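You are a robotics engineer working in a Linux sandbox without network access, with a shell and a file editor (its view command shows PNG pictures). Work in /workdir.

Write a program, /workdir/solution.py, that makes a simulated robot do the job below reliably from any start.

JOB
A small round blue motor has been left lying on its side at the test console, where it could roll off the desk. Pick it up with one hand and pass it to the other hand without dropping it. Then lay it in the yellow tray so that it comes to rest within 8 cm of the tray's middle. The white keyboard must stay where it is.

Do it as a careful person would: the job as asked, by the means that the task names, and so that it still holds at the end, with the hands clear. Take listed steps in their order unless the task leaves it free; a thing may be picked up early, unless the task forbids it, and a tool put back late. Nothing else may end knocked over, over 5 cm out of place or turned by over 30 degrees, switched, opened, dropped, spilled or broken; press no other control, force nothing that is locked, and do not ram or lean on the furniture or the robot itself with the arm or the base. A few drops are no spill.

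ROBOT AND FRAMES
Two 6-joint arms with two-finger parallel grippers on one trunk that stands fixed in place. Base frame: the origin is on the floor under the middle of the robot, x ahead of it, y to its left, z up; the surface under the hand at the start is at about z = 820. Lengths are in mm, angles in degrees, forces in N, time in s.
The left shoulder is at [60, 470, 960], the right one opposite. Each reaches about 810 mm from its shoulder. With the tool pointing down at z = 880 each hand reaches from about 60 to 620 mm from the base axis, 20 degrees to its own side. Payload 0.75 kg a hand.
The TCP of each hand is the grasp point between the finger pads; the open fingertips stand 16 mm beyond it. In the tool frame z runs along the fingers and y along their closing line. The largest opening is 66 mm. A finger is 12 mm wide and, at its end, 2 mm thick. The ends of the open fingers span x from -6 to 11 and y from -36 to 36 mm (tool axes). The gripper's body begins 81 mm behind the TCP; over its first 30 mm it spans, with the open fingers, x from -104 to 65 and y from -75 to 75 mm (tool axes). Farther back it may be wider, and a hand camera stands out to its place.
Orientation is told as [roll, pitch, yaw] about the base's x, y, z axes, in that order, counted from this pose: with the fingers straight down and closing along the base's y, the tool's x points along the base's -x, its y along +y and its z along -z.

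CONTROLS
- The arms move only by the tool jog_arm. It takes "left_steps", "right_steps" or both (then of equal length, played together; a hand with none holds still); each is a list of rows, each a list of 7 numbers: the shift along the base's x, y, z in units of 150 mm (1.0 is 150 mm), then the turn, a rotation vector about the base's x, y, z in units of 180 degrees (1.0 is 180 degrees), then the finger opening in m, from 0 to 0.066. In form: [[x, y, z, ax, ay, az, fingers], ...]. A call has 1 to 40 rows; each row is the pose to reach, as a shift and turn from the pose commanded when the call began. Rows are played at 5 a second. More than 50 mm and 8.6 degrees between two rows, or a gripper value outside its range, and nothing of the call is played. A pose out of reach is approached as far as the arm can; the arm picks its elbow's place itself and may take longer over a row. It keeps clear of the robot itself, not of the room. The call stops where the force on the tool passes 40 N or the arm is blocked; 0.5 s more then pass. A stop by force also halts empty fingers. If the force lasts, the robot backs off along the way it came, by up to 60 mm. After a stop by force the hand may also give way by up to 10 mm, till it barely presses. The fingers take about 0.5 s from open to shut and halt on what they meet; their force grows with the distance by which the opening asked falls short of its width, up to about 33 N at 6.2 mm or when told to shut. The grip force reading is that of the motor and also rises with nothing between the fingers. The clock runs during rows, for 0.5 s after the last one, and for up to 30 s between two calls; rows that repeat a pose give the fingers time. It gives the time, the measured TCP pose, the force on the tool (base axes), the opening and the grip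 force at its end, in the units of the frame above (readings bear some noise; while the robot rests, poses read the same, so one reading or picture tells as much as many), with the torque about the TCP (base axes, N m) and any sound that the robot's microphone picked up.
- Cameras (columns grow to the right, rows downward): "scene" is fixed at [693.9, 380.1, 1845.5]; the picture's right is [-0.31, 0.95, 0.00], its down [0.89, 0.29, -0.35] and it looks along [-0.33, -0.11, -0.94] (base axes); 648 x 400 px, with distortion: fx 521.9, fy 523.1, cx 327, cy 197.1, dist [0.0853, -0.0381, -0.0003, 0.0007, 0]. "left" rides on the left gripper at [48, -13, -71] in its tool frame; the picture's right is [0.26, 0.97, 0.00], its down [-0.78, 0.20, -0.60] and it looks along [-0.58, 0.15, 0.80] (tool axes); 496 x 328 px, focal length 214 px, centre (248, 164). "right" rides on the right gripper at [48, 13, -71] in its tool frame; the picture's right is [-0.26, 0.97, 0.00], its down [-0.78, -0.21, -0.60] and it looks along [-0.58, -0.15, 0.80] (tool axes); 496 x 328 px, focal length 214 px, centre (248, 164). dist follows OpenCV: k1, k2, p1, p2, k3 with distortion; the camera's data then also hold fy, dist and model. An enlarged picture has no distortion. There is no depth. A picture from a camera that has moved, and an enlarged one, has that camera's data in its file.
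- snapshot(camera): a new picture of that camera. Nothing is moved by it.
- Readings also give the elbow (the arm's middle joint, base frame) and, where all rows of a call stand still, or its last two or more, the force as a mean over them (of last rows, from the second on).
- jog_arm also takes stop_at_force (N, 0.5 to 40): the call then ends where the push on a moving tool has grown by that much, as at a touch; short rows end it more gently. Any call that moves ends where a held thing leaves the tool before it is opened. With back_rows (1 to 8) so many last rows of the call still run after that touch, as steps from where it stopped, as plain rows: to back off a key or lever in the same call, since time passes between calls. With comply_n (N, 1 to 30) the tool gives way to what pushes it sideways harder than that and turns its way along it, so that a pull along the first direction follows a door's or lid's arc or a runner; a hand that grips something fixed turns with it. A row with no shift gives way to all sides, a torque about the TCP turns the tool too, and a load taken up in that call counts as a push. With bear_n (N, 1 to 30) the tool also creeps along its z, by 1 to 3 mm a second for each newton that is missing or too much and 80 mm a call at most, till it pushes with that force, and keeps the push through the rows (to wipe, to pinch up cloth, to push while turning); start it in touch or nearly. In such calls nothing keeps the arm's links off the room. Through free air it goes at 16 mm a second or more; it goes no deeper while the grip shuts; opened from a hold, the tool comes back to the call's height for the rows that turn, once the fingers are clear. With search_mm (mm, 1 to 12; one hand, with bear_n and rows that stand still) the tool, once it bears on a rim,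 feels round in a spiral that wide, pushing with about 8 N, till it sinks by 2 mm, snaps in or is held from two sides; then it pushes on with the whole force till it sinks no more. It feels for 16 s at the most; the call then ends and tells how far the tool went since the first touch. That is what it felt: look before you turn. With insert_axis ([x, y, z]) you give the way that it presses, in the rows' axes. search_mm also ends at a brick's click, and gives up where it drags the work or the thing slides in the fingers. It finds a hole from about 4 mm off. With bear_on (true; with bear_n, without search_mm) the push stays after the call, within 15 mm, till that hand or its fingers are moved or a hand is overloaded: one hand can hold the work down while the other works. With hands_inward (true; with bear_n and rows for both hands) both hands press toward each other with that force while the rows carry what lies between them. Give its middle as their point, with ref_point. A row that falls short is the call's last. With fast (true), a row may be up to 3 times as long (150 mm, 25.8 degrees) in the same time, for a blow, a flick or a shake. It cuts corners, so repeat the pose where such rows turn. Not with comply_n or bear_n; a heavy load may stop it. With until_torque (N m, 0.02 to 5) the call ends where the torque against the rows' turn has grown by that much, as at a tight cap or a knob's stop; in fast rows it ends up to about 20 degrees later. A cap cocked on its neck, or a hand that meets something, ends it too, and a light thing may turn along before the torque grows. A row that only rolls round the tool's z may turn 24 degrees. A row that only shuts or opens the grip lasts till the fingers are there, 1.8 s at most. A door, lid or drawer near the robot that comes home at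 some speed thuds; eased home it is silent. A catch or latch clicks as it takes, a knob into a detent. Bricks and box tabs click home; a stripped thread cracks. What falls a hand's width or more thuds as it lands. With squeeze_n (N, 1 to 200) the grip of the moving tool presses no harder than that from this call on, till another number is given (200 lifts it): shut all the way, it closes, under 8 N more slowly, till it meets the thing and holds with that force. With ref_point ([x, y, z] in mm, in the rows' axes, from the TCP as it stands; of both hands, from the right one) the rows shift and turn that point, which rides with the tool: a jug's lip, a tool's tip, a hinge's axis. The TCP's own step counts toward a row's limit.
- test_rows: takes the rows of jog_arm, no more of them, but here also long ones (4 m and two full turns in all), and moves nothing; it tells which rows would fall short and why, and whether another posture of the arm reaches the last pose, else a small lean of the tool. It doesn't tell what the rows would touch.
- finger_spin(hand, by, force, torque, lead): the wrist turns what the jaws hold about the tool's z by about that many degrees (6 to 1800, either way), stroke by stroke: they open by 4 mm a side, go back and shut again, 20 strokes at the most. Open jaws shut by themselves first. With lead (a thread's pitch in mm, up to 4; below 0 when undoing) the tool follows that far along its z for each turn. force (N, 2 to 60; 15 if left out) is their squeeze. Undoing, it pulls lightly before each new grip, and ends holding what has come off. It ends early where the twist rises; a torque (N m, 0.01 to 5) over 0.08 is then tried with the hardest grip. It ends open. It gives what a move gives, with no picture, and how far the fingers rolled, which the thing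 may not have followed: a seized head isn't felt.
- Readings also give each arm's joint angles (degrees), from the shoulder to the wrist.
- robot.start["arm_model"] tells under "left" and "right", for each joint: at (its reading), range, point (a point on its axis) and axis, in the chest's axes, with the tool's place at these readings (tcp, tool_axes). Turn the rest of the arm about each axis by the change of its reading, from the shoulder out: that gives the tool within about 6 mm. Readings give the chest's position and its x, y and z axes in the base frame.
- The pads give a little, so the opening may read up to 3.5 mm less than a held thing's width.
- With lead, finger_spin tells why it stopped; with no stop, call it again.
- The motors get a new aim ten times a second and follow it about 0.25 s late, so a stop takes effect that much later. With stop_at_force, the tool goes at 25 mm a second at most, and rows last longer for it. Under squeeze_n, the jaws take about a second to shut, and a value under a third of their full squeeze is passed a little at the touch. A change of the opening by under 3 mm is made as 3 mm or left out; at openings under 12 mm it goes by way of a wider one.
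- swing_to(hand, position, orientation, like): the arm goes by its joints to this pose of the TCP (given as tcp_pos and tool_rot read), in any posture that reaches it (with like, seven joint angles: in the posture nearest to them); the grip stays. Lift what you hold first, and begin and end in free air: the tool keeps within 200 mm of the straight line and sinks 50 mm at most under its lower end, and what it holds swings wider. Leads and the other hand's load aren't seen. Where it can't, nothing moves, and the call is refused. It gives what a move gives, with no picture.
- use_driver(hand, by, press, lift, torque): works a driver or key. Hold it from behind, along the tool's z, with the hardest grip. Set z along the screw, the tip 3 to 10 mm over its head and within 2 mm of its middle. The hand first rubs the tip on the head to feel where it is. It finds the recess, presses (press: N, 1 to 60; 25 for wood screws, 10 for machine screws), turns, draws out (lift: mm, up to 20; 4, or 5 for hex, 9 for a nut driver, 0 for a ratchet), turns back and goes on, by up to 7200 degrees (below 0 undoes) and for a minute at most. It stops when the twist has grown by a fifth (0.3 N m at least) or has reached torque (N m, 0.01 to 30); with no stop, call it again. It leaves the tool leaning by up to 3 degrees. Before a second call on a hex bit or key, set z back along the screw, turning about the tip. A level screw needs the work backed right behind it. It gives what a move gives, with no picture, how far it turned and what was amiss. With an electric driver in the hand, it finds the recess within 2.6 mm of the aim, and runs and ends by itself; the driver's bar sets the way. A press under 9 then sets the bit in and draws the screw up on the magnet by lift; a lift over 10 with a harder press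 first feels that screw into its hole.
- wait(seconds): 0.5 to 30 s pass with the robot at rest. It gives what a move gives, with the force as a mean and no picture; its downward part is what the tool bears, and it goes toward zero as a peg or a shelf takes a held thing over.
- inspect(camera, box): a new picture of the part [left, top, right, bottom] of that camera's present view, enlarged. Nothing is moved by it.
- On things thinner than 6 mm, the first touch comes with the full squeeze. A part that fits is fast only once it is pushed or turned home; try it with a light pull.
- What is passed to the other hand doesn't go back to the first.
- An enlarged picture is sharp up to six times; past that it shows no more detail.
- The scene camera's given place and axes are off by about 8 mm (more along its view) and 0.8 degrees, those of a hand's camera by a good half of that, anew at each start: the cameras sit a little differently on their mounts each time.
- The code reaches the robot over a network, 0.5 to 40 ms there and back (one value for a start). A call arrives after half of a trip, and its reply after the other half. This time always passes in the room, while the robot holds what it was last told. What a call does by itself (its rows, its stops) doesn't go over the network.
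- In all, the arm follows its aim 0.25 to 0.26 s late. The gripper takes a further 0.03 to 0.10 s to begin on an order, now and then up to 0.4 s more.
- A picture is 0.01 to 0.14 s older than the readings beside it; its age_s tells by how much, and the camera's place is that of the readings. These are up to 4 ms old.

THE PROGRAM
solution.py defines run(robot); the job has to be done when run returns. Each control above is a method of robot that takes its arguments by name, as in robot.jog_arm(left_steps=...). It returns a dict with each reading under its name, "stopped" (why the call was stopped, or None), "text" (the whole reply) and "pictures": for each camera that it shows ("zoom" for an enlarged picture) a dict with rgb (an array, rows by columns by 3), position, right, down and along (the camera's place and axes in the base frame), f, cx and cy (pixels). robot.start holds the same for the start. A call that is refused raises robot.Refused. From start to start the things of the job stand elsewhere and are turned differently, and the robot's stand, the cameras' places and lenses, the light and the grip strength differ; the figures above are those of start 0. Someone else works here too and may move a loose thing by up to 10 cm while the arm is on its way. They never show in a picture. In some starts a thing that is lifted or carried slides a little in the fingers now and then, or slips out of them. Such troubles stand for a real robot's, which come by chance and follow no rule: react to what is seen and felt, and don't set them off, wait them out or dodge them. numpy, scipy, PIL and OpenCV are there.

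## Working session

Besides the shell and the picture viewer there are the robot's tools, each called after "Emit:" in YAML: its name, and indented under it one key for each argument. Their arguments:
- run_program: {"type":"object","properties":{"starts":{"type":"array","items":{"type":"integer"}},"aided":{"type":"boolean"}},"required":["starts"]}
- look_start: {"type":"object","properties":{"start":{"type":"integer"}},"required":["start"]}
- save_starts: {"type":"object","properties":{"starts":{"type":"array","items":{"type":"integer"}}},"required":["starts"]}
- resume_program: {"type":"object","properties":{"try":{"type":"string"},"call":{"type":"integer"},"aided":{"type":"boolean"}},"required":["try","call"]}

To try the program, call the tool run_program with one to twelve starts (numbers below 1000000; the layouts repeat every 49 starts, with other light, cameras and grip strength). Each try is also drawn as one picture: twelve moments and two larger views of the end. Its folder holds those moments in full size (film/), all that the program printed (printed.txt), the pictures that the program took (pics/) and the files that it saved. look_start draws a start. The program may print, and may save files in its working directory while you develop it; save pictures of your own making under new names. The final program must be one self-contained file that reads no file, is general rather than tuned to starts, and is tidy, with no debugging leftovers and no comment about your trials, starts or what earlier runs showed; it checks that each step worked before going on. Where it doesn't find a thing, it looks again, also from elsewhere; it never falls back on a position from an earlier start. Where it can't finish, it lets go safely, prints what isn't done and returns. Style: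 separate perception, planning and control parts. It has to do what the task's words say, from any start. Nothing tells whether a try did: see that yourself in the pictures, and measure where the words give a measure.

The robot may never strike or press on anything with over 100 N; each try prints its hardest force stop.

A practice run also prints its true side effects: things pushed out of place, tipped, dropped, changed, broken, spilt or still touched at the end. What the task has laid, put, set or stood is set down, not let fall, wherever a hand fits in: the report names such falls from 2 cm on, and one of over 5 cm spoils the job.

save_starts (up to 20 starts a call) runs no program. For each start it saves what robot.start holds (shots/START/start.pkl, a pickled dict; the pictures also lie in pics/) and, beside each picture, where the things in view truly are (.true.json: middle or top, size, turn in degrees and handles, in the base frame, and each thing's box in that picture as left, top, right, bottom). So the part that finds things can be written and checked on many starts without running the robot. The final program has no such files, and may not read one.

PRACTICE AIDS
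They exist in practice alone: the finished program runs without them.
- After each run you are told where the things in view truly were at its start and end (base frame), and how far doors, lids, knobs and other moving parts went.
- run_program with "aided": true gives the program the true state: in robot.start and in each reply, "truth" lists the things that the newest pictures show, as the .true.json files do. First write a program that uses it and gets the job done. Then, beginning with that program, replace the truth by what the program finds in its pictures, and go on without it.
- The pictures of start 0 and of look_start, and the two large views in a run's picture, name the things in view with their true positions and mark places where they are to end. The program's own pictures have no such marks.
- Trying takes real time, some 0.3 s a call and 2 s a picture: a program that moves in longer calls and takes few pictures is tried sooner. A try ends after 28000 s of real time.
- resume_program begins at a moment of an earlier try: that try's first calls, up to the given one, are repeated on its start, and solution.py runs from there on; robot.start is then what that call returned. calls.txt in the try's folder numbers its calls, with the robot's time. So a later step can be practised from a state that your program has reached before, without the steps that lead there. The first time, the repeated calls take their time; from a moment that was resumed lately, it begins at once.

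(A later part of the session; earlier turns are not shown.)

View /workdir/dev/m.png

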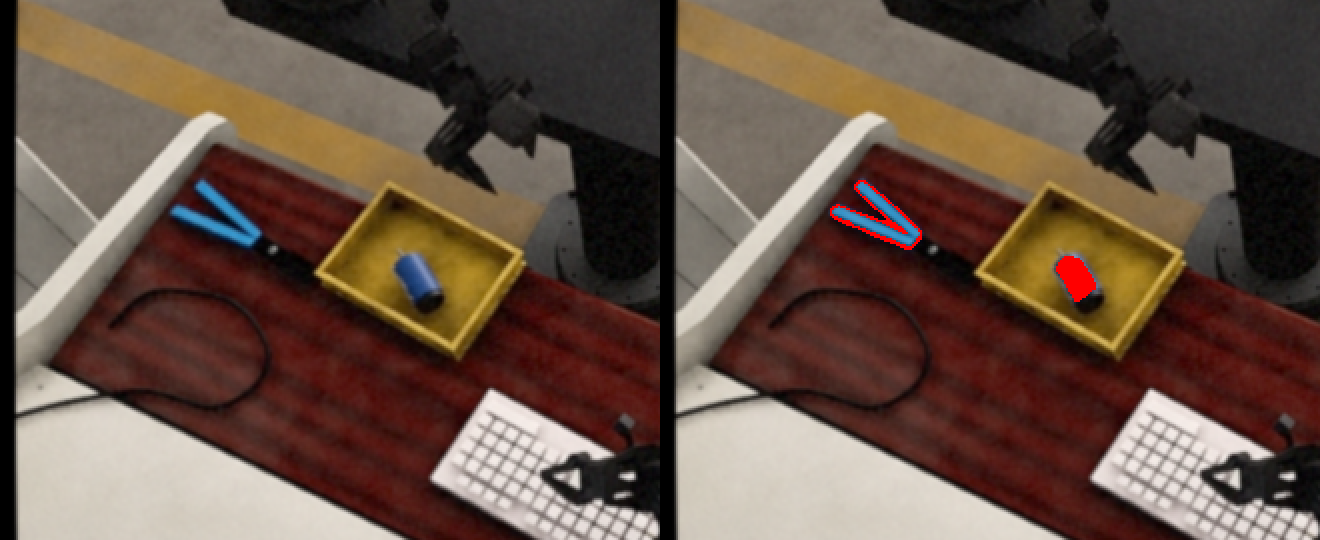

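```bash
cd /workdir && ls && ls dev && wc -l src/* && cat src/0_head.py src/1_perception.py
```

```text
dev
pics
runs
shots
solution.py
src
start0
base.py
build.sh
col.py
dims.py
e1.py
exp1.py
exp2.py
exp3.py
exp4.py
exph.py
fing.py
hyst.py
hyst2.py
kin.py
lag.py
load.py
m.png
m0.png
mont.py
moves.py
old_planning.txt
orig.py
orig2.py
pics.py
sheet0.png
sheet1.png
sheet2.png
sheet3.png
sheet4.png
show.sh
src_v1
src_v2
stops.py
sub.py
t_lay.py
t_plan.py
t_scene.py
tab.py
tail.py
torq.py
v1.py
v2.py
vm.py
zerr.py
  139 src/0_head.py
  293 src/1_perception.py
  399 src/2_planning.py
  334 src/3_control.py
  234 src/4_job.py
 1399 total
"""Pick up the blue motor with the left hand, pass it to the right hand, lay it in the yellow tray.

The left hand takes the motor near one end and leans away from the other, which the right hand
then takes from the opposite side. Lengths are in mm and angles in degrees. An orientation is a
matrix whose columns are the axes of the tool (or thing) in the base frame.
"""
import itertools
from dataclasses import dataclass, field, replace
from functools import partial

import cv2
import numpy as np
from scipy.ndimage import map_coordinates
from scipy.optimize import least_squares
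from scipy.spatial import cKDTree
from scipy.spatial.transform import Rotation

# ======================================================================================
# Sizes and geometry
# ======================================================================================

DESK_Z = 820.0
MOTOR_RADIUS = 21.0
CAN_HALF = 32.0                            # half the length of the motor's blue can
CAP_END = 40.0                             # from the can's middle to the end of the black cap
TERMINAL_END = 47.0                        # ... to the end of the terminals on the cap
SHAFT_END = 58.0                           # ... to the end of the shaft, on the other side
MIDDLE = (SHAFT_END - CAP_END) / 2         # ... to the middle of the whole motor
TRAY_SIZE = np.array([228.0, 168.0, 40.0])  # over its rim
TRAY_WALL = 13.0
TRAY_FLOOR = 8.0
KEYBOARD_SIZE = np.array([450.0, 136.0, 22.0])
OPEN = 66.0                                # the largest opening of a gripper
FINGERTIP = 16.0                           # how far the fingertips stand beyond the TCP

LEFTWARD = np.array([0.0, 1.0, 0.0])
UP = np.array([0.0, 0.0, 1.0])
TOOL_DOWN = np.diag([-1.0, 1.0, -1.0])     # the orientation that reads [0, 0, 0]


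class Trouble(Exception):
    """A step did not work."""


def unit(vector):
    return np.asarray(vector, float) / np.linalg.norm(vector)


def yaw_of(vector):
    return np.degrees(np.arctan2(vector[1], vector[0]))


def heading(yaw):
    return np.array([np.cos(np.radians(yaw)), np.sin(np.radians(yaw)), 0.0])


def turn(axis, angle):
    return cv2.Rodrigues(np.asarray(axis, float) * np.radians(angle))[0]


def turn_between(start, end):
    """The rotation vector that takes one orientation to another."""
    return Rotation.from_matrix(end @ start.T).as_rotvec(degrees=True)


def across(vector, axis):
    """The part of a vector that is square to a unit axis."""
    return vector - axis * (vector @ axis)


def minimise(residuals, start, step, rounds, bounds=(-np.inf, np.inf)):
    """The parameters with the least squared residuals, and that sum; slopes are taken over a step."""
    def slopes(values):
        return np.column_stack([(residuals(values + change) - residuals(values - change)) / (2 * step)
                                for change in step * np.eye(len(values))])

    fit = least_squares(residuals, np.asarray(start, float), slopes, bounds, max_nfev=rounds, ftol=1e-3)
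    return fit.x, 2 * fit.cost


@dataclass(frozen=True)
class Pose:
    pos: np.ndarray
    rot: np.ndarray

    def to_base(self, points):
        return self.pos + np.asarray(points) @ self.rot.T

    def to_local(self, points):
        return (np.asarray(points) - self.pos) @ self.rot

    def shifted(self, shift):
        return Pose(self.pos + shift, self.rot)

    def backed(self, distance):
        """The pose that lies so far back along its own z."""
        return self.shifted(-distance * self.rot[:, 2])

    def towards(self, other, share):
        return Pose(self.pos + share * (other.pos - self.pos),
                    turn(turn_between(self.rot, other.rot), share) @ self.rot)


@dataclass(frozen=True)
class Motor:
    centre: np.ndarray                     # the middle of the blue can
    axis: np.ndarray                       # from the cap to the shaft
    top: np.ndarray = field(default_factory=UP.copy)   # the side that was up, opposite its flat foot

    def middle(self):
        return self.centre + MIDDLE * self.axis

    def shifted(self, shift):
        return replace(self, centre=self.centre + shift)

    def to_local(self, pose):
        return Motor(pose.to_local(self.centre), self.axis @ pose.rot, self.top @ pose.rot)

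    def to_base(self, pose):
        return Motor(pose.to_base(self.centre), pose.rot @ self.axis, pose.rot @ self.top)


@dataclass(frozen=True)
class Box:
    pose: Pose                             # of the middle of its underside
    size: np.ndarray

    def shifted(self, shift):
        return Box(self.pose.shifted(shift), self.size)

    def covers(self, point):
        return bool(np.all(np.abs(self.pose.to_local(point)[:2]) < self.size[:2] / 2))

    def distance(self, points):
        """How far each point lies outside the box; negative within it."""
        beyond = np.abs(self.pose.to_local(points) - self.size[2] / 2 * UP) - self.size / 2
        return np.linalg.norm(np.maximum(beyond, 0), axis=-1) + np.minimum(beyond.max(axis=-1), 0)


# ======================================================================================
# Perception
# ======================================================================================

class View:
    """A picture without distortion, with the pinhole camera that took it."""

    def __init__(self, picture, shift=None):
        """A hand's camera comes with the shift to its true place; the fixed camera has none."""
        self.height_doubt, self.tilt_doubt = (3.0, 1.0) if shift is None else (25.0, 6.0)
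        self.focal = np.array([picture["f"], picture.get("fy", picture["f"])])
        self.middle = np.array([picture["cx"], picture["cy"]]) - 0.5
        self.pose = Pose(np.asarray(picture["position"]) + (0.0 if shift is None else shift),
                         np.column_stack([picture["right"], picture["down"], picture["along"]]))
        rgb = np.ascontiguousarray(picture["rgb"], np.uint8)
        if "dist" in picture:
            lens = np.eye(3)
            lens[[0, 1], [0, 1]], lens[:2, 2] = self.focal, self.middle
            rgb = cv2.undistort(rgb, lens, np.asarray(picture["dist"], float))
        self.rgb = cv2.GaussianBlur(rgb.astype(np.float32), (0, 0), 0.7)
        self.size = np.array(rgb.shape[1::-1])

    def project(self, points):
        local = self.pose.to_local(points)
        return local[..., :2] / np.maximum(local[..., 2:], 1.0) * self.focal + self.middle

    def ray(self, pixel):
        """The way to a pixel, scaled to a depth of one."""
        return self.pose.rot @ np.append((pixel - self.middle) / self.focal, 1.0)

    def at_height(self, pixel, height):
        ray = self.ray(pixel)
        return self.pose.pos + ray * (height - self.pose.pos[2]) / min(ray[2], -1e-3)

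    def slid_to(self, point, height):
        """The point at a height that looks the same as another."""
        return self.at_height(self.project(point), height)

    def mm_per_pixel(self, point):
        return max(self.pose.to_local(point)[2], 1.0) / self.focal[0]

    def window(self, centre, radius):
        """The part of the picture round a ball, as inspect() takes it; None if out of view."""
        pixel = self.project(centre)
        if np.any(pixel < 0) or np.any(pixel > self.size):
            return None
        half = self.size / 2 * np.clip(2 * radius / self.mm_per_pixel(centre) / self.size[1], 1 / 6, 1)
        pixel = np.clip(pixel, half, self.size - half)
        return [int(round(value)) for value in (*(pixel - half), *(pixel + half))]


def sample(image, pixels):
    return map_coordinates(image, [pixels[..., 1], pixels[..., 0]], order=1, mode="nearest")


def not_black(rgb):
    """Low on black plastic, higher on anything bright or coloured."""
    return np.sqrt(3 * rgb.max(axis=2) - 2 * rgb.min(axis=2))


def motor_blue(rgb):
    red, green, blue = np.moveaxis(rgb, 2, 0)
    return (blue > 1.55 * red + 7) & (blue > 1.25 * green + 3) & (green - red < 0.5 * (blue - red))


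def tray_yellow(rgb):
    red, green, blue = np.moveaxis(rgb, 2, 0)
    return (green > 2.0 * blue + 14) & (green > 0.56 * red) & (green < 1.1 * red)


def keyboard_white(rgb):
    low = rgb.min(axis=2)
    return (low > 0.45 * np.percentile(low, 98)) & (low > 0.7 * rgb.max(axis=2))


def blobs(mask, gap, least):
    """The largest patches of a mask, each as a mask; parts up to a gap apart count as one."""
    mask = cv2.medianBlur(mask.astype(np.uint8), 3)
    joined = cv2.dilate(mask, np.ones((gap, gap), np.uint8))
    labels = cv2.connectedComponents(joined)[1] * mask
    areas = np.bincount(labels.ravel())[1:]
    patches = [labels == index + 1 for index in np.argsort(-areas)[:6] if areas[index] >= least]
    return [patch for patch in patches if len(rim_of(patch)[0]) > 15]


def middle_of(blob):
    return np.argwhere(blob).mean(axis=0)[::-1]


def rim_of(blob, count=160):
    """Pixels on a patch's outline, without those where the picture ends, and their spacing."""
    rim = np.vstack(cv2.findContours(blob.astype(np.uint8), cv2.RETR_EXTERNAL, cv2.CHAIN_APPROX_NONE)[0])[:, 0]
    rim = rim[np.all((rim > 1) & (rim < np.array(blob.shape[::-1]) - 2), axis=1)]
    stride = max(1, len(rim) // count)
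    return rim[::stride].astype(float), 1.1 * stride


def outside(polygons, pixels):
    """How far the outer side of each pixel lies outside the nearest polygon; negative within."""
    misses = np.array([[0.5 - cv2.pointPolygonTest(polygon, pixel, True) for pixel in pixels.tolist()]
                       for polygon in map(np.float32, polygons)])
    return misses[np.abs(misses).argmin(axis=0), np.arange(len(pixels))]


def fit_outline(outlines, blob, spread, pixel_size, noise, widths=(12, 4, 1.5)):
    """Find the parameters, near zero within their spread, whose outlines run along a patch's rim.

    Rim pixels that miss by more than a width (times the noise) count for little, least of all
    inside, where something may hide the thing. Gives the parameters and a score from 0 to 1 for
    how much of the first outline the patch confirms.
    """
    def residuals(change, width):
        miss = outside(outlines(change), rim) * pixel_size / width
        loss = np.where(miss > 0, np.log1p(miss ** 2), miss ** 2 / (1 + miss ** 2))
        return np.concatenate([np.sign(miss) * np.sqrt(loss), 3 * change / spread * noise / width])

    rim, spacing = rim_of(blob)
    change = np.zeros(len(spread))
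    for width in widths:
        change = minimise(partial(residuals, width=width * noise), change, 0.02, 15)[0]
    polygons = outlines(change)
    matched = np.sum(np.abs(outside(polygons, rim)) * pixel_size < 2 * noise) * spacing
    corners = np.round(np.clip(polygons[0], -5e3, 5e3)).astype(np.int32)
    shape = cv2.fillPoly(np.zeros(blob.shape, np.uint8), [corners], 1)
    return change, min(matched / max(cv2.arcLength(corners, True), 1), 1) * shape[blob].mean()


def motor_arcs(view, motor):
    """The near and the far half of a ring round the motor, between the edges that a camera sees."""
    towards = across(view.pose.pos - motor.centre, motor.axis)
    front = unit(towards)
    edge = np.arccos(min(MOTOR_RADIUS / np.linalg.norm(towards), 0.99))
    return [MOTOR_RADIUS * (np.outer(np.cos(angles), front) + np.outer(np.sin(angles), np.cross(motor.axis, front)))
            for angles in (np.linspace(-edge, edge, 15), np.linspace(-edge, edge - 2 * np.pi, 21))]


def motor_outlines(view, motor):
    """The outlines of the blue can and of its face by the shaft, as its side may mirror something pale."""
    near, far = motor_arcs(view, motor)
    rear, front = motor.centre - CAN_HALF * motor.axis, motor.centre + CAN_HALF * motor.axis
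    if (view.pose.pos - front) @ motor.axis < 0:
        return [view.project(np.vstack([rear + near, front + near[::-1]]))]
    return [view.project(np.vstack([end + near, front + far[::-1]])) for end in (rear, front)]


def box_outlines(view, box):
    """The outlines of a box and of its top alone, as its sides may lie in deep shade."""
    top = np.array([[-0.5, -0.5, 1], [0.5, -0.5, 1], [0.5, 0.5, 1], [-0.5, 0.5, 1]]) * box.size
    corners = view.project(box.pose.to_base(np.vstack([top, top * [0.96, 0.96, 0]])))
    return [cv2.convexHull(np.float32(corners))[:, 0], corners[:4]]


def fit_motor(view, blob, guess, yaw_doubt, tilt_doubt, widths=(12, 4, 1.5)):
    """The motor whose outline fits a blue patch, and how well (0 to 1)."""
    side = unit(np.cross(UP, guess.axis))
    over = np.cross(guess.axis, side)

    def motor(change):
        return replace(guess, centre=guess.centre + change[:3],
                       axis=unit(guess.axis + np.radians(change[3]) * side + np.radians(change[4]) * over))

    pixel_size = view.mm_per_pixel(guess.centre)
    noise = max(0.4, 0.7 * pixel_size, pixel_size * view.focal[0] / 1200)
    spread = np.array([40, 40, view.height_doubt, yaw_doubt, tilt_doubt])
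    change, score = fit_outline(lambda change: motor_outlines(view, motor(change)), blob, spread, pixel_size,
                                noise, widths)
    return motor(change), score


def cap_shows(view, motor):
    """How much blacker the picture is where the cap should be than beyond the can's other end."""
    band = motor.centre + motor_arcs(view, motor)[0][3:-3]
    reach = (CAN_HALF + CAP_END) / 2 * motor.axis
    level = not_black(view.rgb)
    return np.median(sample(level, view.project(band + reach))) - np.median(sample(level, view.project(band - reach)))


def over_desk(point):
    return 250 < point[0] < 950 and -600 < point[1] < 800


def find_lying_motor(view):
    """The motor where it lies on the desk or on something flat, or None."""
    best, best_score = None, 0.3
    for blob in blobs(motor_blue(view.rgb), 5, 30):
        centre = view.at_height(middle_of(blob), DESK_Z + 35)
        area = blob.sum() * view.mm_per_pixel(centre) ** 2
        if not (over_desk(centre) and 500 < area < 9000):
            continue
        for yaw in (0, 60, 120):
            motor, score = fit_motor(view, blob, Motor(centre, heading(yaw)), 60, view.tilt_doubt)
            if score > best_score and DESK_Z - 20 < motor.centre[2] < DESK_Z + 90:
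                best, best_score = (blob, motor), score
    if best is None:
        return None
    blob, motor = best
    both_ways = [fit_motor(view, blob, replace(motor, axis=way * motor.axis), 60, view.tilt_doubt)[0]
                 for way in (1, -1)]
    return max(both_ways, key=lambda motor: cap_shows(view, motor))


def find_motor_near(view, guess, leeway, tilt_doubt):
    """The motor close to where it is expected, or None."""
    expected = view.project(guess.centre)
    for blob in blobs(motor_blue(view.rgb), 9, 200):
        pixel_size = view.mm_per_pixel(guess.centre)
        if np.linalg.norm(middle_of(blob) - expected) * pixel_size > leeway + CAN_HALF:
            continue
        centred = replace(guess, centre=view.pose.pos + view.ray(middle_of(blob)) * pixel_size * view.focal[0])
        trials = ((guess, (4, 1.5)), (guess, (30, 12, 4, 1.5)), (centred, (12, 4, 1.5)))
        motor, score = max((fit_motor(view, blob, start, 3 * tilt_doubt, tilt_doubt, widths)
                            for start, widths in trials), key=lambda fit: fit[1])
        if score > 0.3 and np.linalg.norm(motor.centre - guess.centre) < leeway:
            return motor
    return None


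def fit_box(view, blob, guess):
    """The box whose outline fits a patch, and how well (0 to 1)."""
    def box(change):
        return replace(guess, pose=Pose(guess.pose.pos + change[:3], turn(change[3:], 1) @ guess.pose.rot))

    pixel_size = view.mm_per_pixel(guess.pose.pos)
    spread = np.array([80, 80, view.height_doubt, view.tilt_doubt, view.tilt_doubt, 60])
    change, score = fit_outline(lambda change: box_outlines(view, box(change)), blob, spread, pixel_size,
                                max(1.0, 0.8 * pixel_size))
    return box(change), score


def find_box(view, mask, size):
    """The box of this size that stands on the desk within a colour mask, set level; or None."""
    best, best_score = None, 0.35
    for blob in blobs(mask, 5, 300):
        centre = view.at_height(middle_of(blob), DESK_Z + size[2] / 2) * [1, 1, 0] + DESK_Z * UP
        covered = blob.sum() * view.mm_per_pixel(centre) ** 2 / (size[0] * size[1])
        if not (over_desk(centre) and 0.2 < covered < 2.0):
            continue
        for yaw in (0, 45, 90, 135):
            box, score = fit_box(view, blob, Box(Pose(centre, turn(UP, yaw)), size))
            if score > best_score:
                best, best_score = box, score
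    if best is None:
        return None
    top = view.slid_to(best.pose.to_base(size[2] * UP), DESK_Z + size[2])
    return Box(Pose(top - size[2] * UP, turn(UP, yaw_of(best.pose.rot[:, 0]))), size)


def find_tray(view):
    return find_box(view, tray_yellow(view.rgb), TRAY_SIZE)


def find_keyboard(view):
    return find_box(view, keyboard_white(view.rgb), KEYBOARD_SIZE)


def finger_edges(opening):
    """Points on the fingers' outline near the tips (tool frame), with the way along and into it."""
    rows = []
    for side in (-1, 1):
        front = np.array([8.4, side * (opening / 2 + 2.5), FINGERTIP])
        rear = np.array([-0.9, side * opening / 2, FINGERTIP])
        front_way, rear_way = np.array([0.21, side * 0.42, -1]), np.array([-0.36, side * 0.1, -1])
        for back in np.linspace(2, 36, 14):
            rows.append([front + back * front_way, front_way, [-1, 0, 0]])
            rows.append([rear + back * rear_way, rear_way, [0, side, 0]])
        rows += [[rear + [forward, 0, 0], [1, 0, 0], [0, side, 0]] for forward in np.linspace(1.4, 7.9, 8)]
    return np.moveaxis(np.array(rows, float), 1, 0)


def camera_shift(shots):
    """How far a hand's camera truly sits from its given place (tool axes), and how sure that is.

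    Each shot is a view, the tool's pose and the opening; the black fingers serve as the target.
    """
    def contrast(shot, shifts, gap):
        view, tool, opening = shot
        points, along, inward = finger_edges(opening)
        pixels = view.project(tool.to_base(points))
        normals = (view.project(tool.to_base(points + 0.1 * along)) - pixels)[:, ::-1] * [1, -1]
        inner = np.sum((view.project(tool.to_base(points + 0.1 * inward)) - pixels) * normals, axis=1)
        normals *= (-gap * np.sign(inner) / np.linalg.norm(normals, axis=1))[:, None]
        pixels = view.project(tool.to_base(points - shifts[:, None]))
        level = not_black(view.rgb)
        return np.tanh((sample(level, pixels + normals) - sample(level, pixels - normals)) / 3).mean(axis=1)

    best = np.zeros(3)
    for span, step, gap in ((18, 2, 3), (2.5, 0.5, 1.5), (0.5, 0.25, 1.5)):
        shifts = best + np.array(list(itertools.product(np.arange(-span, span + step / 2, step), repeat=3)))
        scores = np.mean([contrast(shot, shifts, gap) for shot in shots], axis=0)
        best = shifts[scores.argmax()]
    return best, scores.max()
```

```bash
cd /workdir && cat src/2_planning.py
```

```text
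# ======================================================================================
# Planning
# ======================================================================================

GRIP_POINT = np.array([2.5, 0.0, 0.0])     # the middle of the finger pads, in the tool frame
GRIP_SPOT = 18.0                           # each hand grips about so far from the middle of the body
BODY_MIDDLE = -2.0                         # along the motor's axis, from the can's middle
STANDOFF = 45.0                            # from where a hand closes in on the motor
CARRY = 55.0                               # how high the motor is lifted
PASS_HEIGHT = 105.0                        # of the motor's axis over the desk as it is passed
LET_GO = 54.0                              # the opening that frees the motor
BASE, SHOULDER, ELBOW = 0, 1, 2            # of an arm's six joints; more of the last two lowers the hand
STRAIGHTEST = 26.0                         # the least angle that the elbow is given


def lack(value, enough):
    """By how much a value falls short."""
    return np.maximum(enough - value, 0)


class ArmModel:
    """An arm's kinematics, with the elbow up and the wrist unflipped."""

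    UPPER_ARM = np.array([59.55, 0.0, 300.0])
    FOREARM = 300.0
    HAND = 199.7
    SPAN = 601.0                           # shoulder to wrist, with the elbow nearly straight
    LOW = np.array([-100.0, -45.0, -90.0, -160.0, 14.0, -165.0])
    HIGH = np.array([100.0, 67.0, 150.0, 160.0, 118.0, 165.0])

    def __init__(self, shoulder):
        self.shoulder = np.asarray(shoulder, float)
        self.side = np.sign(self.shoulder[1])

    def pose(self, joints):
        swing = turn(UP, -self.side * joints[0])
        elbow = self.shoulder + swing @ turn(LEFTWARD, joints[1]) @ self.UPPER_ARM
        forearm = swing @ turn(LEFTWARD, joints[1] + joints[2])
        tool = (forearm @ turn(UP, -self.side * joints[3]) @ turn(LEFTWARD, joints[4])
                @ turn(UP, -self.side * joints[5]))
        return Pose(elbow + self.FOREARM * forearm[:, 2] + self.HAND * tool[:, 2], tool)

    def wrist(self, pose):
        return pose.backed(self.HAND).pos - self.shoulder

    def joints(self, pose):
        """The joint angles for a pose; a pose too far away gives a straight elbow."""
        wrist = self.wrist(pose)
        span, upper = np.linalg.norm(wrist), np.linalg.norm(self.UPPER_ARM)
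        crank = np.degrees(np.arctan2(self.UPPER_ARM[0], self.UPPER_ARM[2]))
        slope, rise, bend = np.degrees(np.arccos(np.clip([
            wrist[2] / span,
            (upper ** 2 + span ** 2 - self.FOREARM ** 2) / (2 * upper * span),
            (span ** 2 - upper ** 2 - self.FOREARM ** 2) / (2 * upper * self.FOREARM)], -1, 1)))
        swing, shoulder, elbow = yaw_of(wrist), slope - rise - crank, bend + crank
        rest = (turn(UP, swing) @ turn(LEFTWARD, shoulder + elbow)).T @ pose.rot
        return np.array([-self.side * swing, shoulder, elbow, -self.side * yaw_of(rest[:, 2]),
                         np.degrees(np.arccos(np.clip(rest[2, 2], -1, 1))),
                         -self.side * yaw_of([-rest[2, 0], rest[2, 1]])])

    def room(self, pose):
        """How far a pose keeps within each limit of the arm, in about degrees."""
        joints = self.joints(pose)
        stretch = (self.SPAN - np.linalg.norm(self.wrist(pose))) / 2.5
        return np.append(np.minimum(joints - self.LOW, self.HIGH - joints), stretch)

    def reaches(self, *poses):
        return all(self.room(pose).min() >= 0 for pose in poses)

    def strain(self, pose):
        """Residuals that grow as the arm nears its limits."""
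        room = self.room(pose)
        return lack(room, 12) / 4 + 2 * lack(room, 2)

    def within_reach(self, pose):
        """The pose, drawn toward the shoulder if it is too far away."""
        wrist = self.wrist(pose)
        return pose.shifted(-lack(self.SPAN, np.linalg.norm(wrist)) * unit(wrist))

    def joints_with_shoulder(self, pose, shoulder):
        """The joint angles that come nearest to a pose with a given shoulder angle; the tool leans for it."""
        def residuals(others):
            joints = np.insert(others, SHOULDER, shoulder)
            reached = self.pose(joints)
            return np.array([*(reached.pos - pose.pos), *turn_between(reached.rot, pose.rot),
                             20 * lack(joints[ELBOW], STRAIGHTEST)])

        others = minimise(residuals, np.delete(self.joints(self.within_reach(pose)), SHOULDER), 0.05, 30)[0]
        return np.insert(others, SHOULDER, shoulder)

    def raised(self, pose, height):
        """About so much higher than a pose, as elbow and wrist alone can bring the tool."""
        return self.pose(self.joints_with_shoulder(pose.shifted(height * UP), self.joints(pose)[SHOULDER]))

    def outward(self, point):
        return unit(across(point - self.shoulder, UP))

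    def sag(self, joints, loaded):
        """By how much the soft joints yield to the arm's weight and that of the motor."""
        upper = (turn(LEFTWARD, joints[1]) @ self.UPPER_ARM)[0]
        fore = self.FOREARM * np.sin(np.radians(joints[1] + joints[2]))
        hand = self.HAND * self.pose(joints).rot[:, 2] @ heading(-self.side * joints[0])
        shoulder = 3.67 * upper + 2.57 * fore + 0.33 * hand + 0.5 * loaded * (upper + fore + hand)
        return np.array([0, shoulder, fore + 0.6 * hand + 0.4 * loaded * (fore + hand), 0, 0, 0]) / 1000


def finger_points(opening):
    """Points along the edges of both fingers, in the tool frame."""
    back = np.arange(0.0, 70.0, 4.0)
    return np.vstack([np.column_stack([x, side * (opening / 2 + thickness), FINGERTIP - back])
                      for side in (-1, 1)
                      for x in (-0.9 - 0.36 * back, 8.4 + np.maximum(0.21 * back, 0.8 * back - 30))
                      for thickness in (0.1 * back, np.minimum(2.5 + 0.42 * back, 24))])


BODY_POINTS = np.array(
    [[x, y, z] for x in (-25, 25) for y in np.linspace(-75, 75, 13) for z in (-81, -111)]
    + [[x, y, z] for x, z in ((55, -65), (60, -72), (66, -80), (42, -75)) for y in np.linspace(-24, 24, 5)]
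    + [[x, y, z] for x in np.linspace(-104, -40, 5) for y in (-25, 0, 25) for z in (-81, -140)]
    + [[x, y, -200] for x in (-40, 40) for y in (-40, 40)], float)


def hand_points(opening):
    return np.vstack([finger_points(opening), BODY_POINTS])


def motor_points(motor):
    """Points on the motor's surface, in the frame in which it is given."""
    spoke = unit(np.cross(motor.axis, np.eye(3)[np.abs(motor.axis).argmin()]))
    ring = np.array([turn(motor.axis, angle) @ spoke for angle in range(0, 360, 15)])
    rings = ((-TERMINAL_END, 14), (-CAP_END, MOTOR_RADIUS), (0, MOTOR_RADIUS), (CAN_HALF, MOTOR_RADIUS),
             (SHAFT_END - 12, 3), (SHAFT_END, 3))
    return np.vstack([motor.centre + along * motor.axis + radius * ring for along, radius in rings])


@dataclass(frozen=True)
class Desk:
    """The desk top with the things that a hand must keep clear of."""

    tray: Box
    keyboard: Box | None
    height: float = DESK_Z

    def shifted(self, shift):
        return Desk(self.tray.shifted(shift), self.keyboard and self.keyboard.shifted(shift),
                    self.height + shift[2])

    def level_at(self, point):
        """The height of what a thing would lie on there."""
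        if self.tray.covers(point):
            return self.height + TRAY_FLOOR
        return self.height + (KEYBOARD_SIZE[2] if self.keyboard and self.keyboard.covers(point) else 0)

    def wall_gap(self, points):
        """The least distance from some points to the tray's walls."""
        local = self.tray.pose.to_local(points)
        beyond = np.abs(local[:, :2]) - (TRAY_SIZE[:2] - TRAY_WALL) / 2
        sideways = np.abs(beyond.max(axis=1)) - TRAY_WALL / 2
        over = local[:, 2] - TRAY_SIZE[2]
        return np.min(np.hypot(lack(0, sideways), lack(0, over)) - lack(np.maximum(sideways, over), 0))

    def gap(self, points):
        """The least distance from some points to the desk and what stands on it."""
        solids = [Box(self.tray.pose, np.append(TRAY_SIZE[:2], TRAY_FLOOR)), self.keyboard]
        return min(points[:, 2].min() - self.height, self.wall_gap(points),
                   *(solid.distance(points).min() for solid in solids if solid))


@dataclass(frozen=True)
class Grasp:
    """How a hand holds the motor near one of its ends."""

    end: int                               # the hand leaves free the shaft's end (1) or the cap's (-1)
    camera: int                            # its camera is on the free side (1) or the other (-1)
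    lean: float                            # of the tool, away from the free end
    spin: float = 0.0                      # about the motor's axis, from its top
    depth: float = 2.0                     # of the grip point beyond that axis
    opening: float = OPEN
    spot: float = GRIP_SPOT

    def pose(self, motor):
        free = self.end * motor.axis
        inward = turn(free, self.spin) @ unit(across(-motor.top, free))
        cos, sin = np.cos(np.radians(self.lean)), np.sin(np.radians(self.lean))
        x, z = self.camera * (cos * free - sin * inward), cos * inward + sin * free
        rot = np.column_stack([x, np.cross(z, x), z])
        grip = motor.centre + BODY_MIDDLE * motor.axis - self.spot * free + self.depth * inward
        return Pose(grip - rot @ GRIP_POINT, rot)


def free_end(held):
    """Which end of a held motor (tool frame) stands out of the hand."""
    return 1 if held.centre @ held.axis + BODY_MIDDLE > GRIP_POINT @ held.axis else -1


def holding_pose(held, motor, spin):
    """The tool pose that brings a held motor (tool frame) to a place, with the hand so far round it."""
    def frame(axis, inward):
        return np.column_stack([axis, inward, np.cross(axis, inward)])

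    inward = turn(motor.axis, spin) @ unit(across(-UP, motor.axis))
    rot = frame(motor.axis, inward) @ frame(held.axis, unit(across(UP, held.axis))).T
    return Pose(motor.centre - rot @ held.centre, rot)


def sighting_pose(model, grasp, motor):
    """Where the hand's camera sees all of the motor, turned as for the grasp and a little short of it."""
    rot = grasp.pose(motor).rot
    return model.within_reach(Pose(motor.centre - rot @ [-8.0, 0.0, 105.0] - 25 * model.outward(motor.centre), rot))


def plan_pick(model, motor, desk, to_pass_on, rough=False, ends=(1, -1)):
    """A grasp for the lying motor and its cost, or None. One to pass on leaves the taker room."""
    camera, best_lean = (1, 20) if to_pass_on else (-1, 30)

    def gaps(grasp):
        pose = grasp.pose(motor)
        fingers = min(desk.gap(pose.backed(back).to_base(finger_points(grasp.opening))) for back in (0, 25))
        return fingers, desk.gap(pose.to_base(BODY_POINTS))

    def residuals(values, end):
        grasp = Grasp(end, camera, *values)
        fingers, body = gaps(grasp)
        return np.array([(grasp.lean - best_lean) / 6, grasp.spin / 12, (2 - grasp.depth) / 2.5,
                         (OPEN - grasp.opening) / 6, 0.6 * lack(fingers, 5), 2 * lack(fingers, 2),
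                         lack(body, 25) / 6, lack(body, 10), *model.strain(grasp.pose(motor))])

    plans = []
    for end, spin in itertools.product(ends, (-20, 20)):
        values, cost = minimise(partial(residuals, end=end), [best_lean, spin, 0, 62], 0.25, 25,
                                ([-5, -40, -8, 52], [45, 40, 2, OPEN]))
        grasp = Grasp(end, camera, *values)
        fingers, body = gaps(grasp)
        if model.room(grasp.pose(motor)).min() > (-20 if rough else -4) and fingers > (-4 if rough else -1) and body > 5:
            plans.append((grasp, cost))
    return min(plans, key=lambda plan: plan[1], default=None)


def plan_lay(model, held, desk, shoulder=None):
    """The tool pose that lays the held motor near the tray's middle, and its cost; or None.

    The arm's shoulder angle is free unless it is given.
    """
    tray, floor = desk.tray.pose, desk.height + TRAY_FLOOR
    body, fingers = motor_points(held), finger_points(LET_GO)

    def pose_for(values):
        x, y, yaw, spin, pitch = values
        axis = unit(heading(yaw) + np.tan(np.radians(pitch)) * UP)
        pose = holding_pose(held, Motor(tray.to_base([x, y, 0]) - MIDDLE * axis, axis), spin)
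        return pose.shifted((floor - pose.to_base(body)[:, 2].min()) * UP)

    def gaps(pose):
        """From motor and fingers to the walls, from the gripper's body to the rim, from fingers to floor."""
        footprint, tips = pose.to_base(body) * [1, 1, 0] + floor * UP, pose.to_base(fingers)
        return (desk.wall_gap(np.vstack([footprint, tips])), desk.wall_gap(pose.to_base(BODY_POINTS)),
                tips[:, 2].min() - floor)

    def residuals(values):
        x, y, yaw, spin, pitch = values
        pose = pose_for(values)
        walls, rim, tips = gaps(pose)
        room_to_roll = np.sin(np.radians(yaw - yaw_of(tray.rot[:, 0])))
        shrug = 0 if shoulder is None else model.joints(pose)[SHOULDER] - shoulder
        return np.array([x / 16, y / 16, lack(55, np.hypot(x, y)), room_to_roll, spin / 8, pitch / 3, shrug / 0.5,
                         lack(walls, 22) / 3.5, lack(walls, 10), lack(rim, 14) / 4, lack(rim, 4) / 1.5,
                         lack(tips, 2) / 2, *model.strain(pose)])

    ahead = yaw_of(free_end(held) * model.outward(tray.pos))
    plans = [minimise(residuals, [0, 0, ahead + skew, 0, 0], 0.25, 25,
                      ([-70, -70, -720, -25, -14], [70, 70, 720, 25, 14])) for skew in (-40, 0, 40)]
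    values, cost = min(plans, key=lambda plan: plan[1])
    pose = pose_for(values)
    walls, rim, _ = gaps(pose)
    return (pose, cost) if model.reaches(pose) and walls > 2 and rim > -4 else None


def plan_easy_lay(model, held, desk, shoulder):
    """The tool pose for laying the motor; it keeps the shoulder's angle unless that is much worse."""
    free, kept = plan_lay(model, held, desk), plan_lay(model, held, desk, shoulder)
    if free and kept:
        must_rise = model.joints(free[0])[SHOULDER] < shoulder
        return kept[0] if kept[1] < free[1] + (25 if must_rise else 4) else free[0]
    if free or kept:
        return (free or kept)[0]
    raise Trouble("the hand cannot reach into the tray")


def plan_put_down(model, held, start, desk):
    """The nearest tool pose that sets the held motor down on something level, clear of the tray's walls."""
    motor = held.to_base(start)
    points = np.vstack([motor_points(held), hand_points(LET_GO)])
    for x, y in sorted(itertools.product(range(-150, 151, 25), repeat=2), key=np.linalg.norm):
        centre = motor.centre + [x, y, 0]
        centre[2] = desk.level_at(centre) + MOTOR_RADIUS
        lying = Motor(centre, unit(across(motor.axis, UP)))
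        pose = holding_pose(held, lying, 0)
        level = len({desk.level_at(point) for point in motor_points(lying)}) == 1
        if level and model.reaches(pose) and desk.wall_gap(pose.to_base(points)) > 10 and desk.gap(pose.to_base(points)) > -4:
            return pose
    raise Trouble("there is no place to put the motor down")


def plan_taker_grasp(model, end, desk):
    """The grasp with which an arm can best lay the motor in the tray, and the tool pose there; or None.

    Far trays need more lean.
    """
    motor = Motor(np.zeros(3), heading(0))
    best, least = None, np.inf
    for lean, depth in ((30, 2), (38, 0), (46, -2), (52, -2)):
        grasp, extra = Grasp(end, -1, lean, depth=depth, spot=15), ((lean - 30) / 10) ** 2
        plan = extra < least and plan_lay(model, motor.to_local(grasp.pose(motor)), desk)
        if plan and plan[1] + extra < least:
            best, least = (grasp, plan[0]), plan[1] + extra
    return best


def plan_pass(giver, taker, held, shoulder, desk):
    """Where the giver offers the motor, low over the tray or near it, and the taker's grasp there; or None.

    The taker comes from the motor's side, so that one of its fingers lies flat on the foot. Neither
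    arm has to raise its shoulder with the load: the giver from its present angle, the taker to the tray.
    """
    end = free_end(held)
    plan = plan_taker_grasp(taker, -end, desk)
    if plan is None:
        return None
    grasp, laying = plan[0], taker.joints(plan[1])

    def meeting(values):
        x, y, height, skew, giver_spin, taker_spin = values
        place = Motor(np.array([x, y, desk.height + height]), end * heading(180 + giver.side * skew))
        offer = holding_pose(held, place, end * giver.side * giver_spin)
        take = replace(grasp, spin=giver.side * taker_spin)
        return offer, take, take.pose(held.to_base(offer))

    def residuals(values):
        x, y, height, skew, giver_spin, taker_spin = values
        offer, _, taking = meeting(values)
        ways = [unit(across(pose.rot[:, 2], offer.rot @ held.axis)) for pose in (offer, taking)]
        apart = np.degrees(np.arccos(ways[0] @ ways[1]))
        gap = min(desk.gap(pose.to_base(hand_points(OPEN))) for pose in (offer, taking))
        giving, getting = giver.joints(offer), taker.joints(taking)
        still_to_sink = laying[SHOULDER] - getting[SHOULDER]
        return np.array([*([x, y] - desk.tray.pose.pos[:2]) / 50, (height - PASS_HEIGHT) / 5, (skew - 30) / 12,
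                         (giver_spin - apart / 2) / 8, (taker_spin - 90) / 2, lack(apart, 86), lack(gap, 35) / 4,
                         lack(giving[SHOULDER], shoulder) / 0.5, lack(giving[ELBOW], 55) / 12,
                         lack(still_to_sink, 2), still_to_sink / 5, lack(getting[ELBOW], 57) / 2,
                         *giver.strain(offer), *taker.strain(taking), *taker.strain(taking.backed(100))])

    offer, take, taking = meeting(minimise(residuals, [500, 0, PASS_HEIGHT, 30, 45, 90], 0.25, 30)[0])
    return (offer, take) if giver.reaches(offer) and taker.reaches(taking) else None


def plan_take(giver_pose, motor, grasp):
    """The taker's grasp, as near the motor's middle as the giver's fingers allow; or None."""
    giver = cKDTree(giver_pose.to_base(np.vstack([hand_points(2 * MOTOR_RADIUS), finger_points(LET_GO)])))

    def gap(spot):
        pose = replace(grasp, spot=spot).pose(motor)
        return giver.query(np.vstack([pose.backed(back).to_base(hand_points(opening)) for back, opening in
                                      ((0, 2 * MOTOR_RADIUS), (0, 54), (0, OPEN), (20, OPEN))]))[0].min()

    spot = min(range(10, 25), key=lambda spot: (spot - 10) ** 2 / 50 + (lack(gap(spot), 17) / 3) ** 2)
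    return replace(grasp, spot=spot) if gap(spot) > 5 else None


def plan_look(model, target, distance):
    """A pose from which the hand's camera sees a point from about so far, over its fingertips."""
    def pose_for(values):
        tilt, far = values
        rot = turn(UP, yaw_of(model.outward(target))) @ turn(LEFTWARD, -tilt) @ TOOL_DOWN
        return Pose(target - rot @ ([48, 0, -71] + far * unit([-0.3, 0, 0.95])), rot)

    def residuals(values):
        return np.array([(values[0] - 25) / 10, (values[1] - distance) / 20, *model.strain(pose_for(values))])

    return model.within_reach(pose_for(minimise(residuals, [25, distance], 0.25, 20)[0]))


def plan_route(model, start, goal, points, desk):
    """Postures along a way between two postures; the elbow makes it arch over the things on the desk."""
    def arched(angle):
        route = np.linspace(start, goal, 25)
        bends = route[:, ELBOW]
        route[:, ELBOW] -= np.minimum(angle * np.sin(np.linspace(0, np.pi, 25)), lack(STRAIGHTEST, bends))
        return route

    def gap(route):
        return min(desk.gap(model.pose(joints).to_base(points)) for joints in route)

    for enough in (30, 10):
        for route in map(arched, (0, 3, 6, 10, 16)):
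            if gap(route) >= min(enough, gap([start, goal]) - 3):
                return route
    raise Trouble("there is no clear way for the hand")
```

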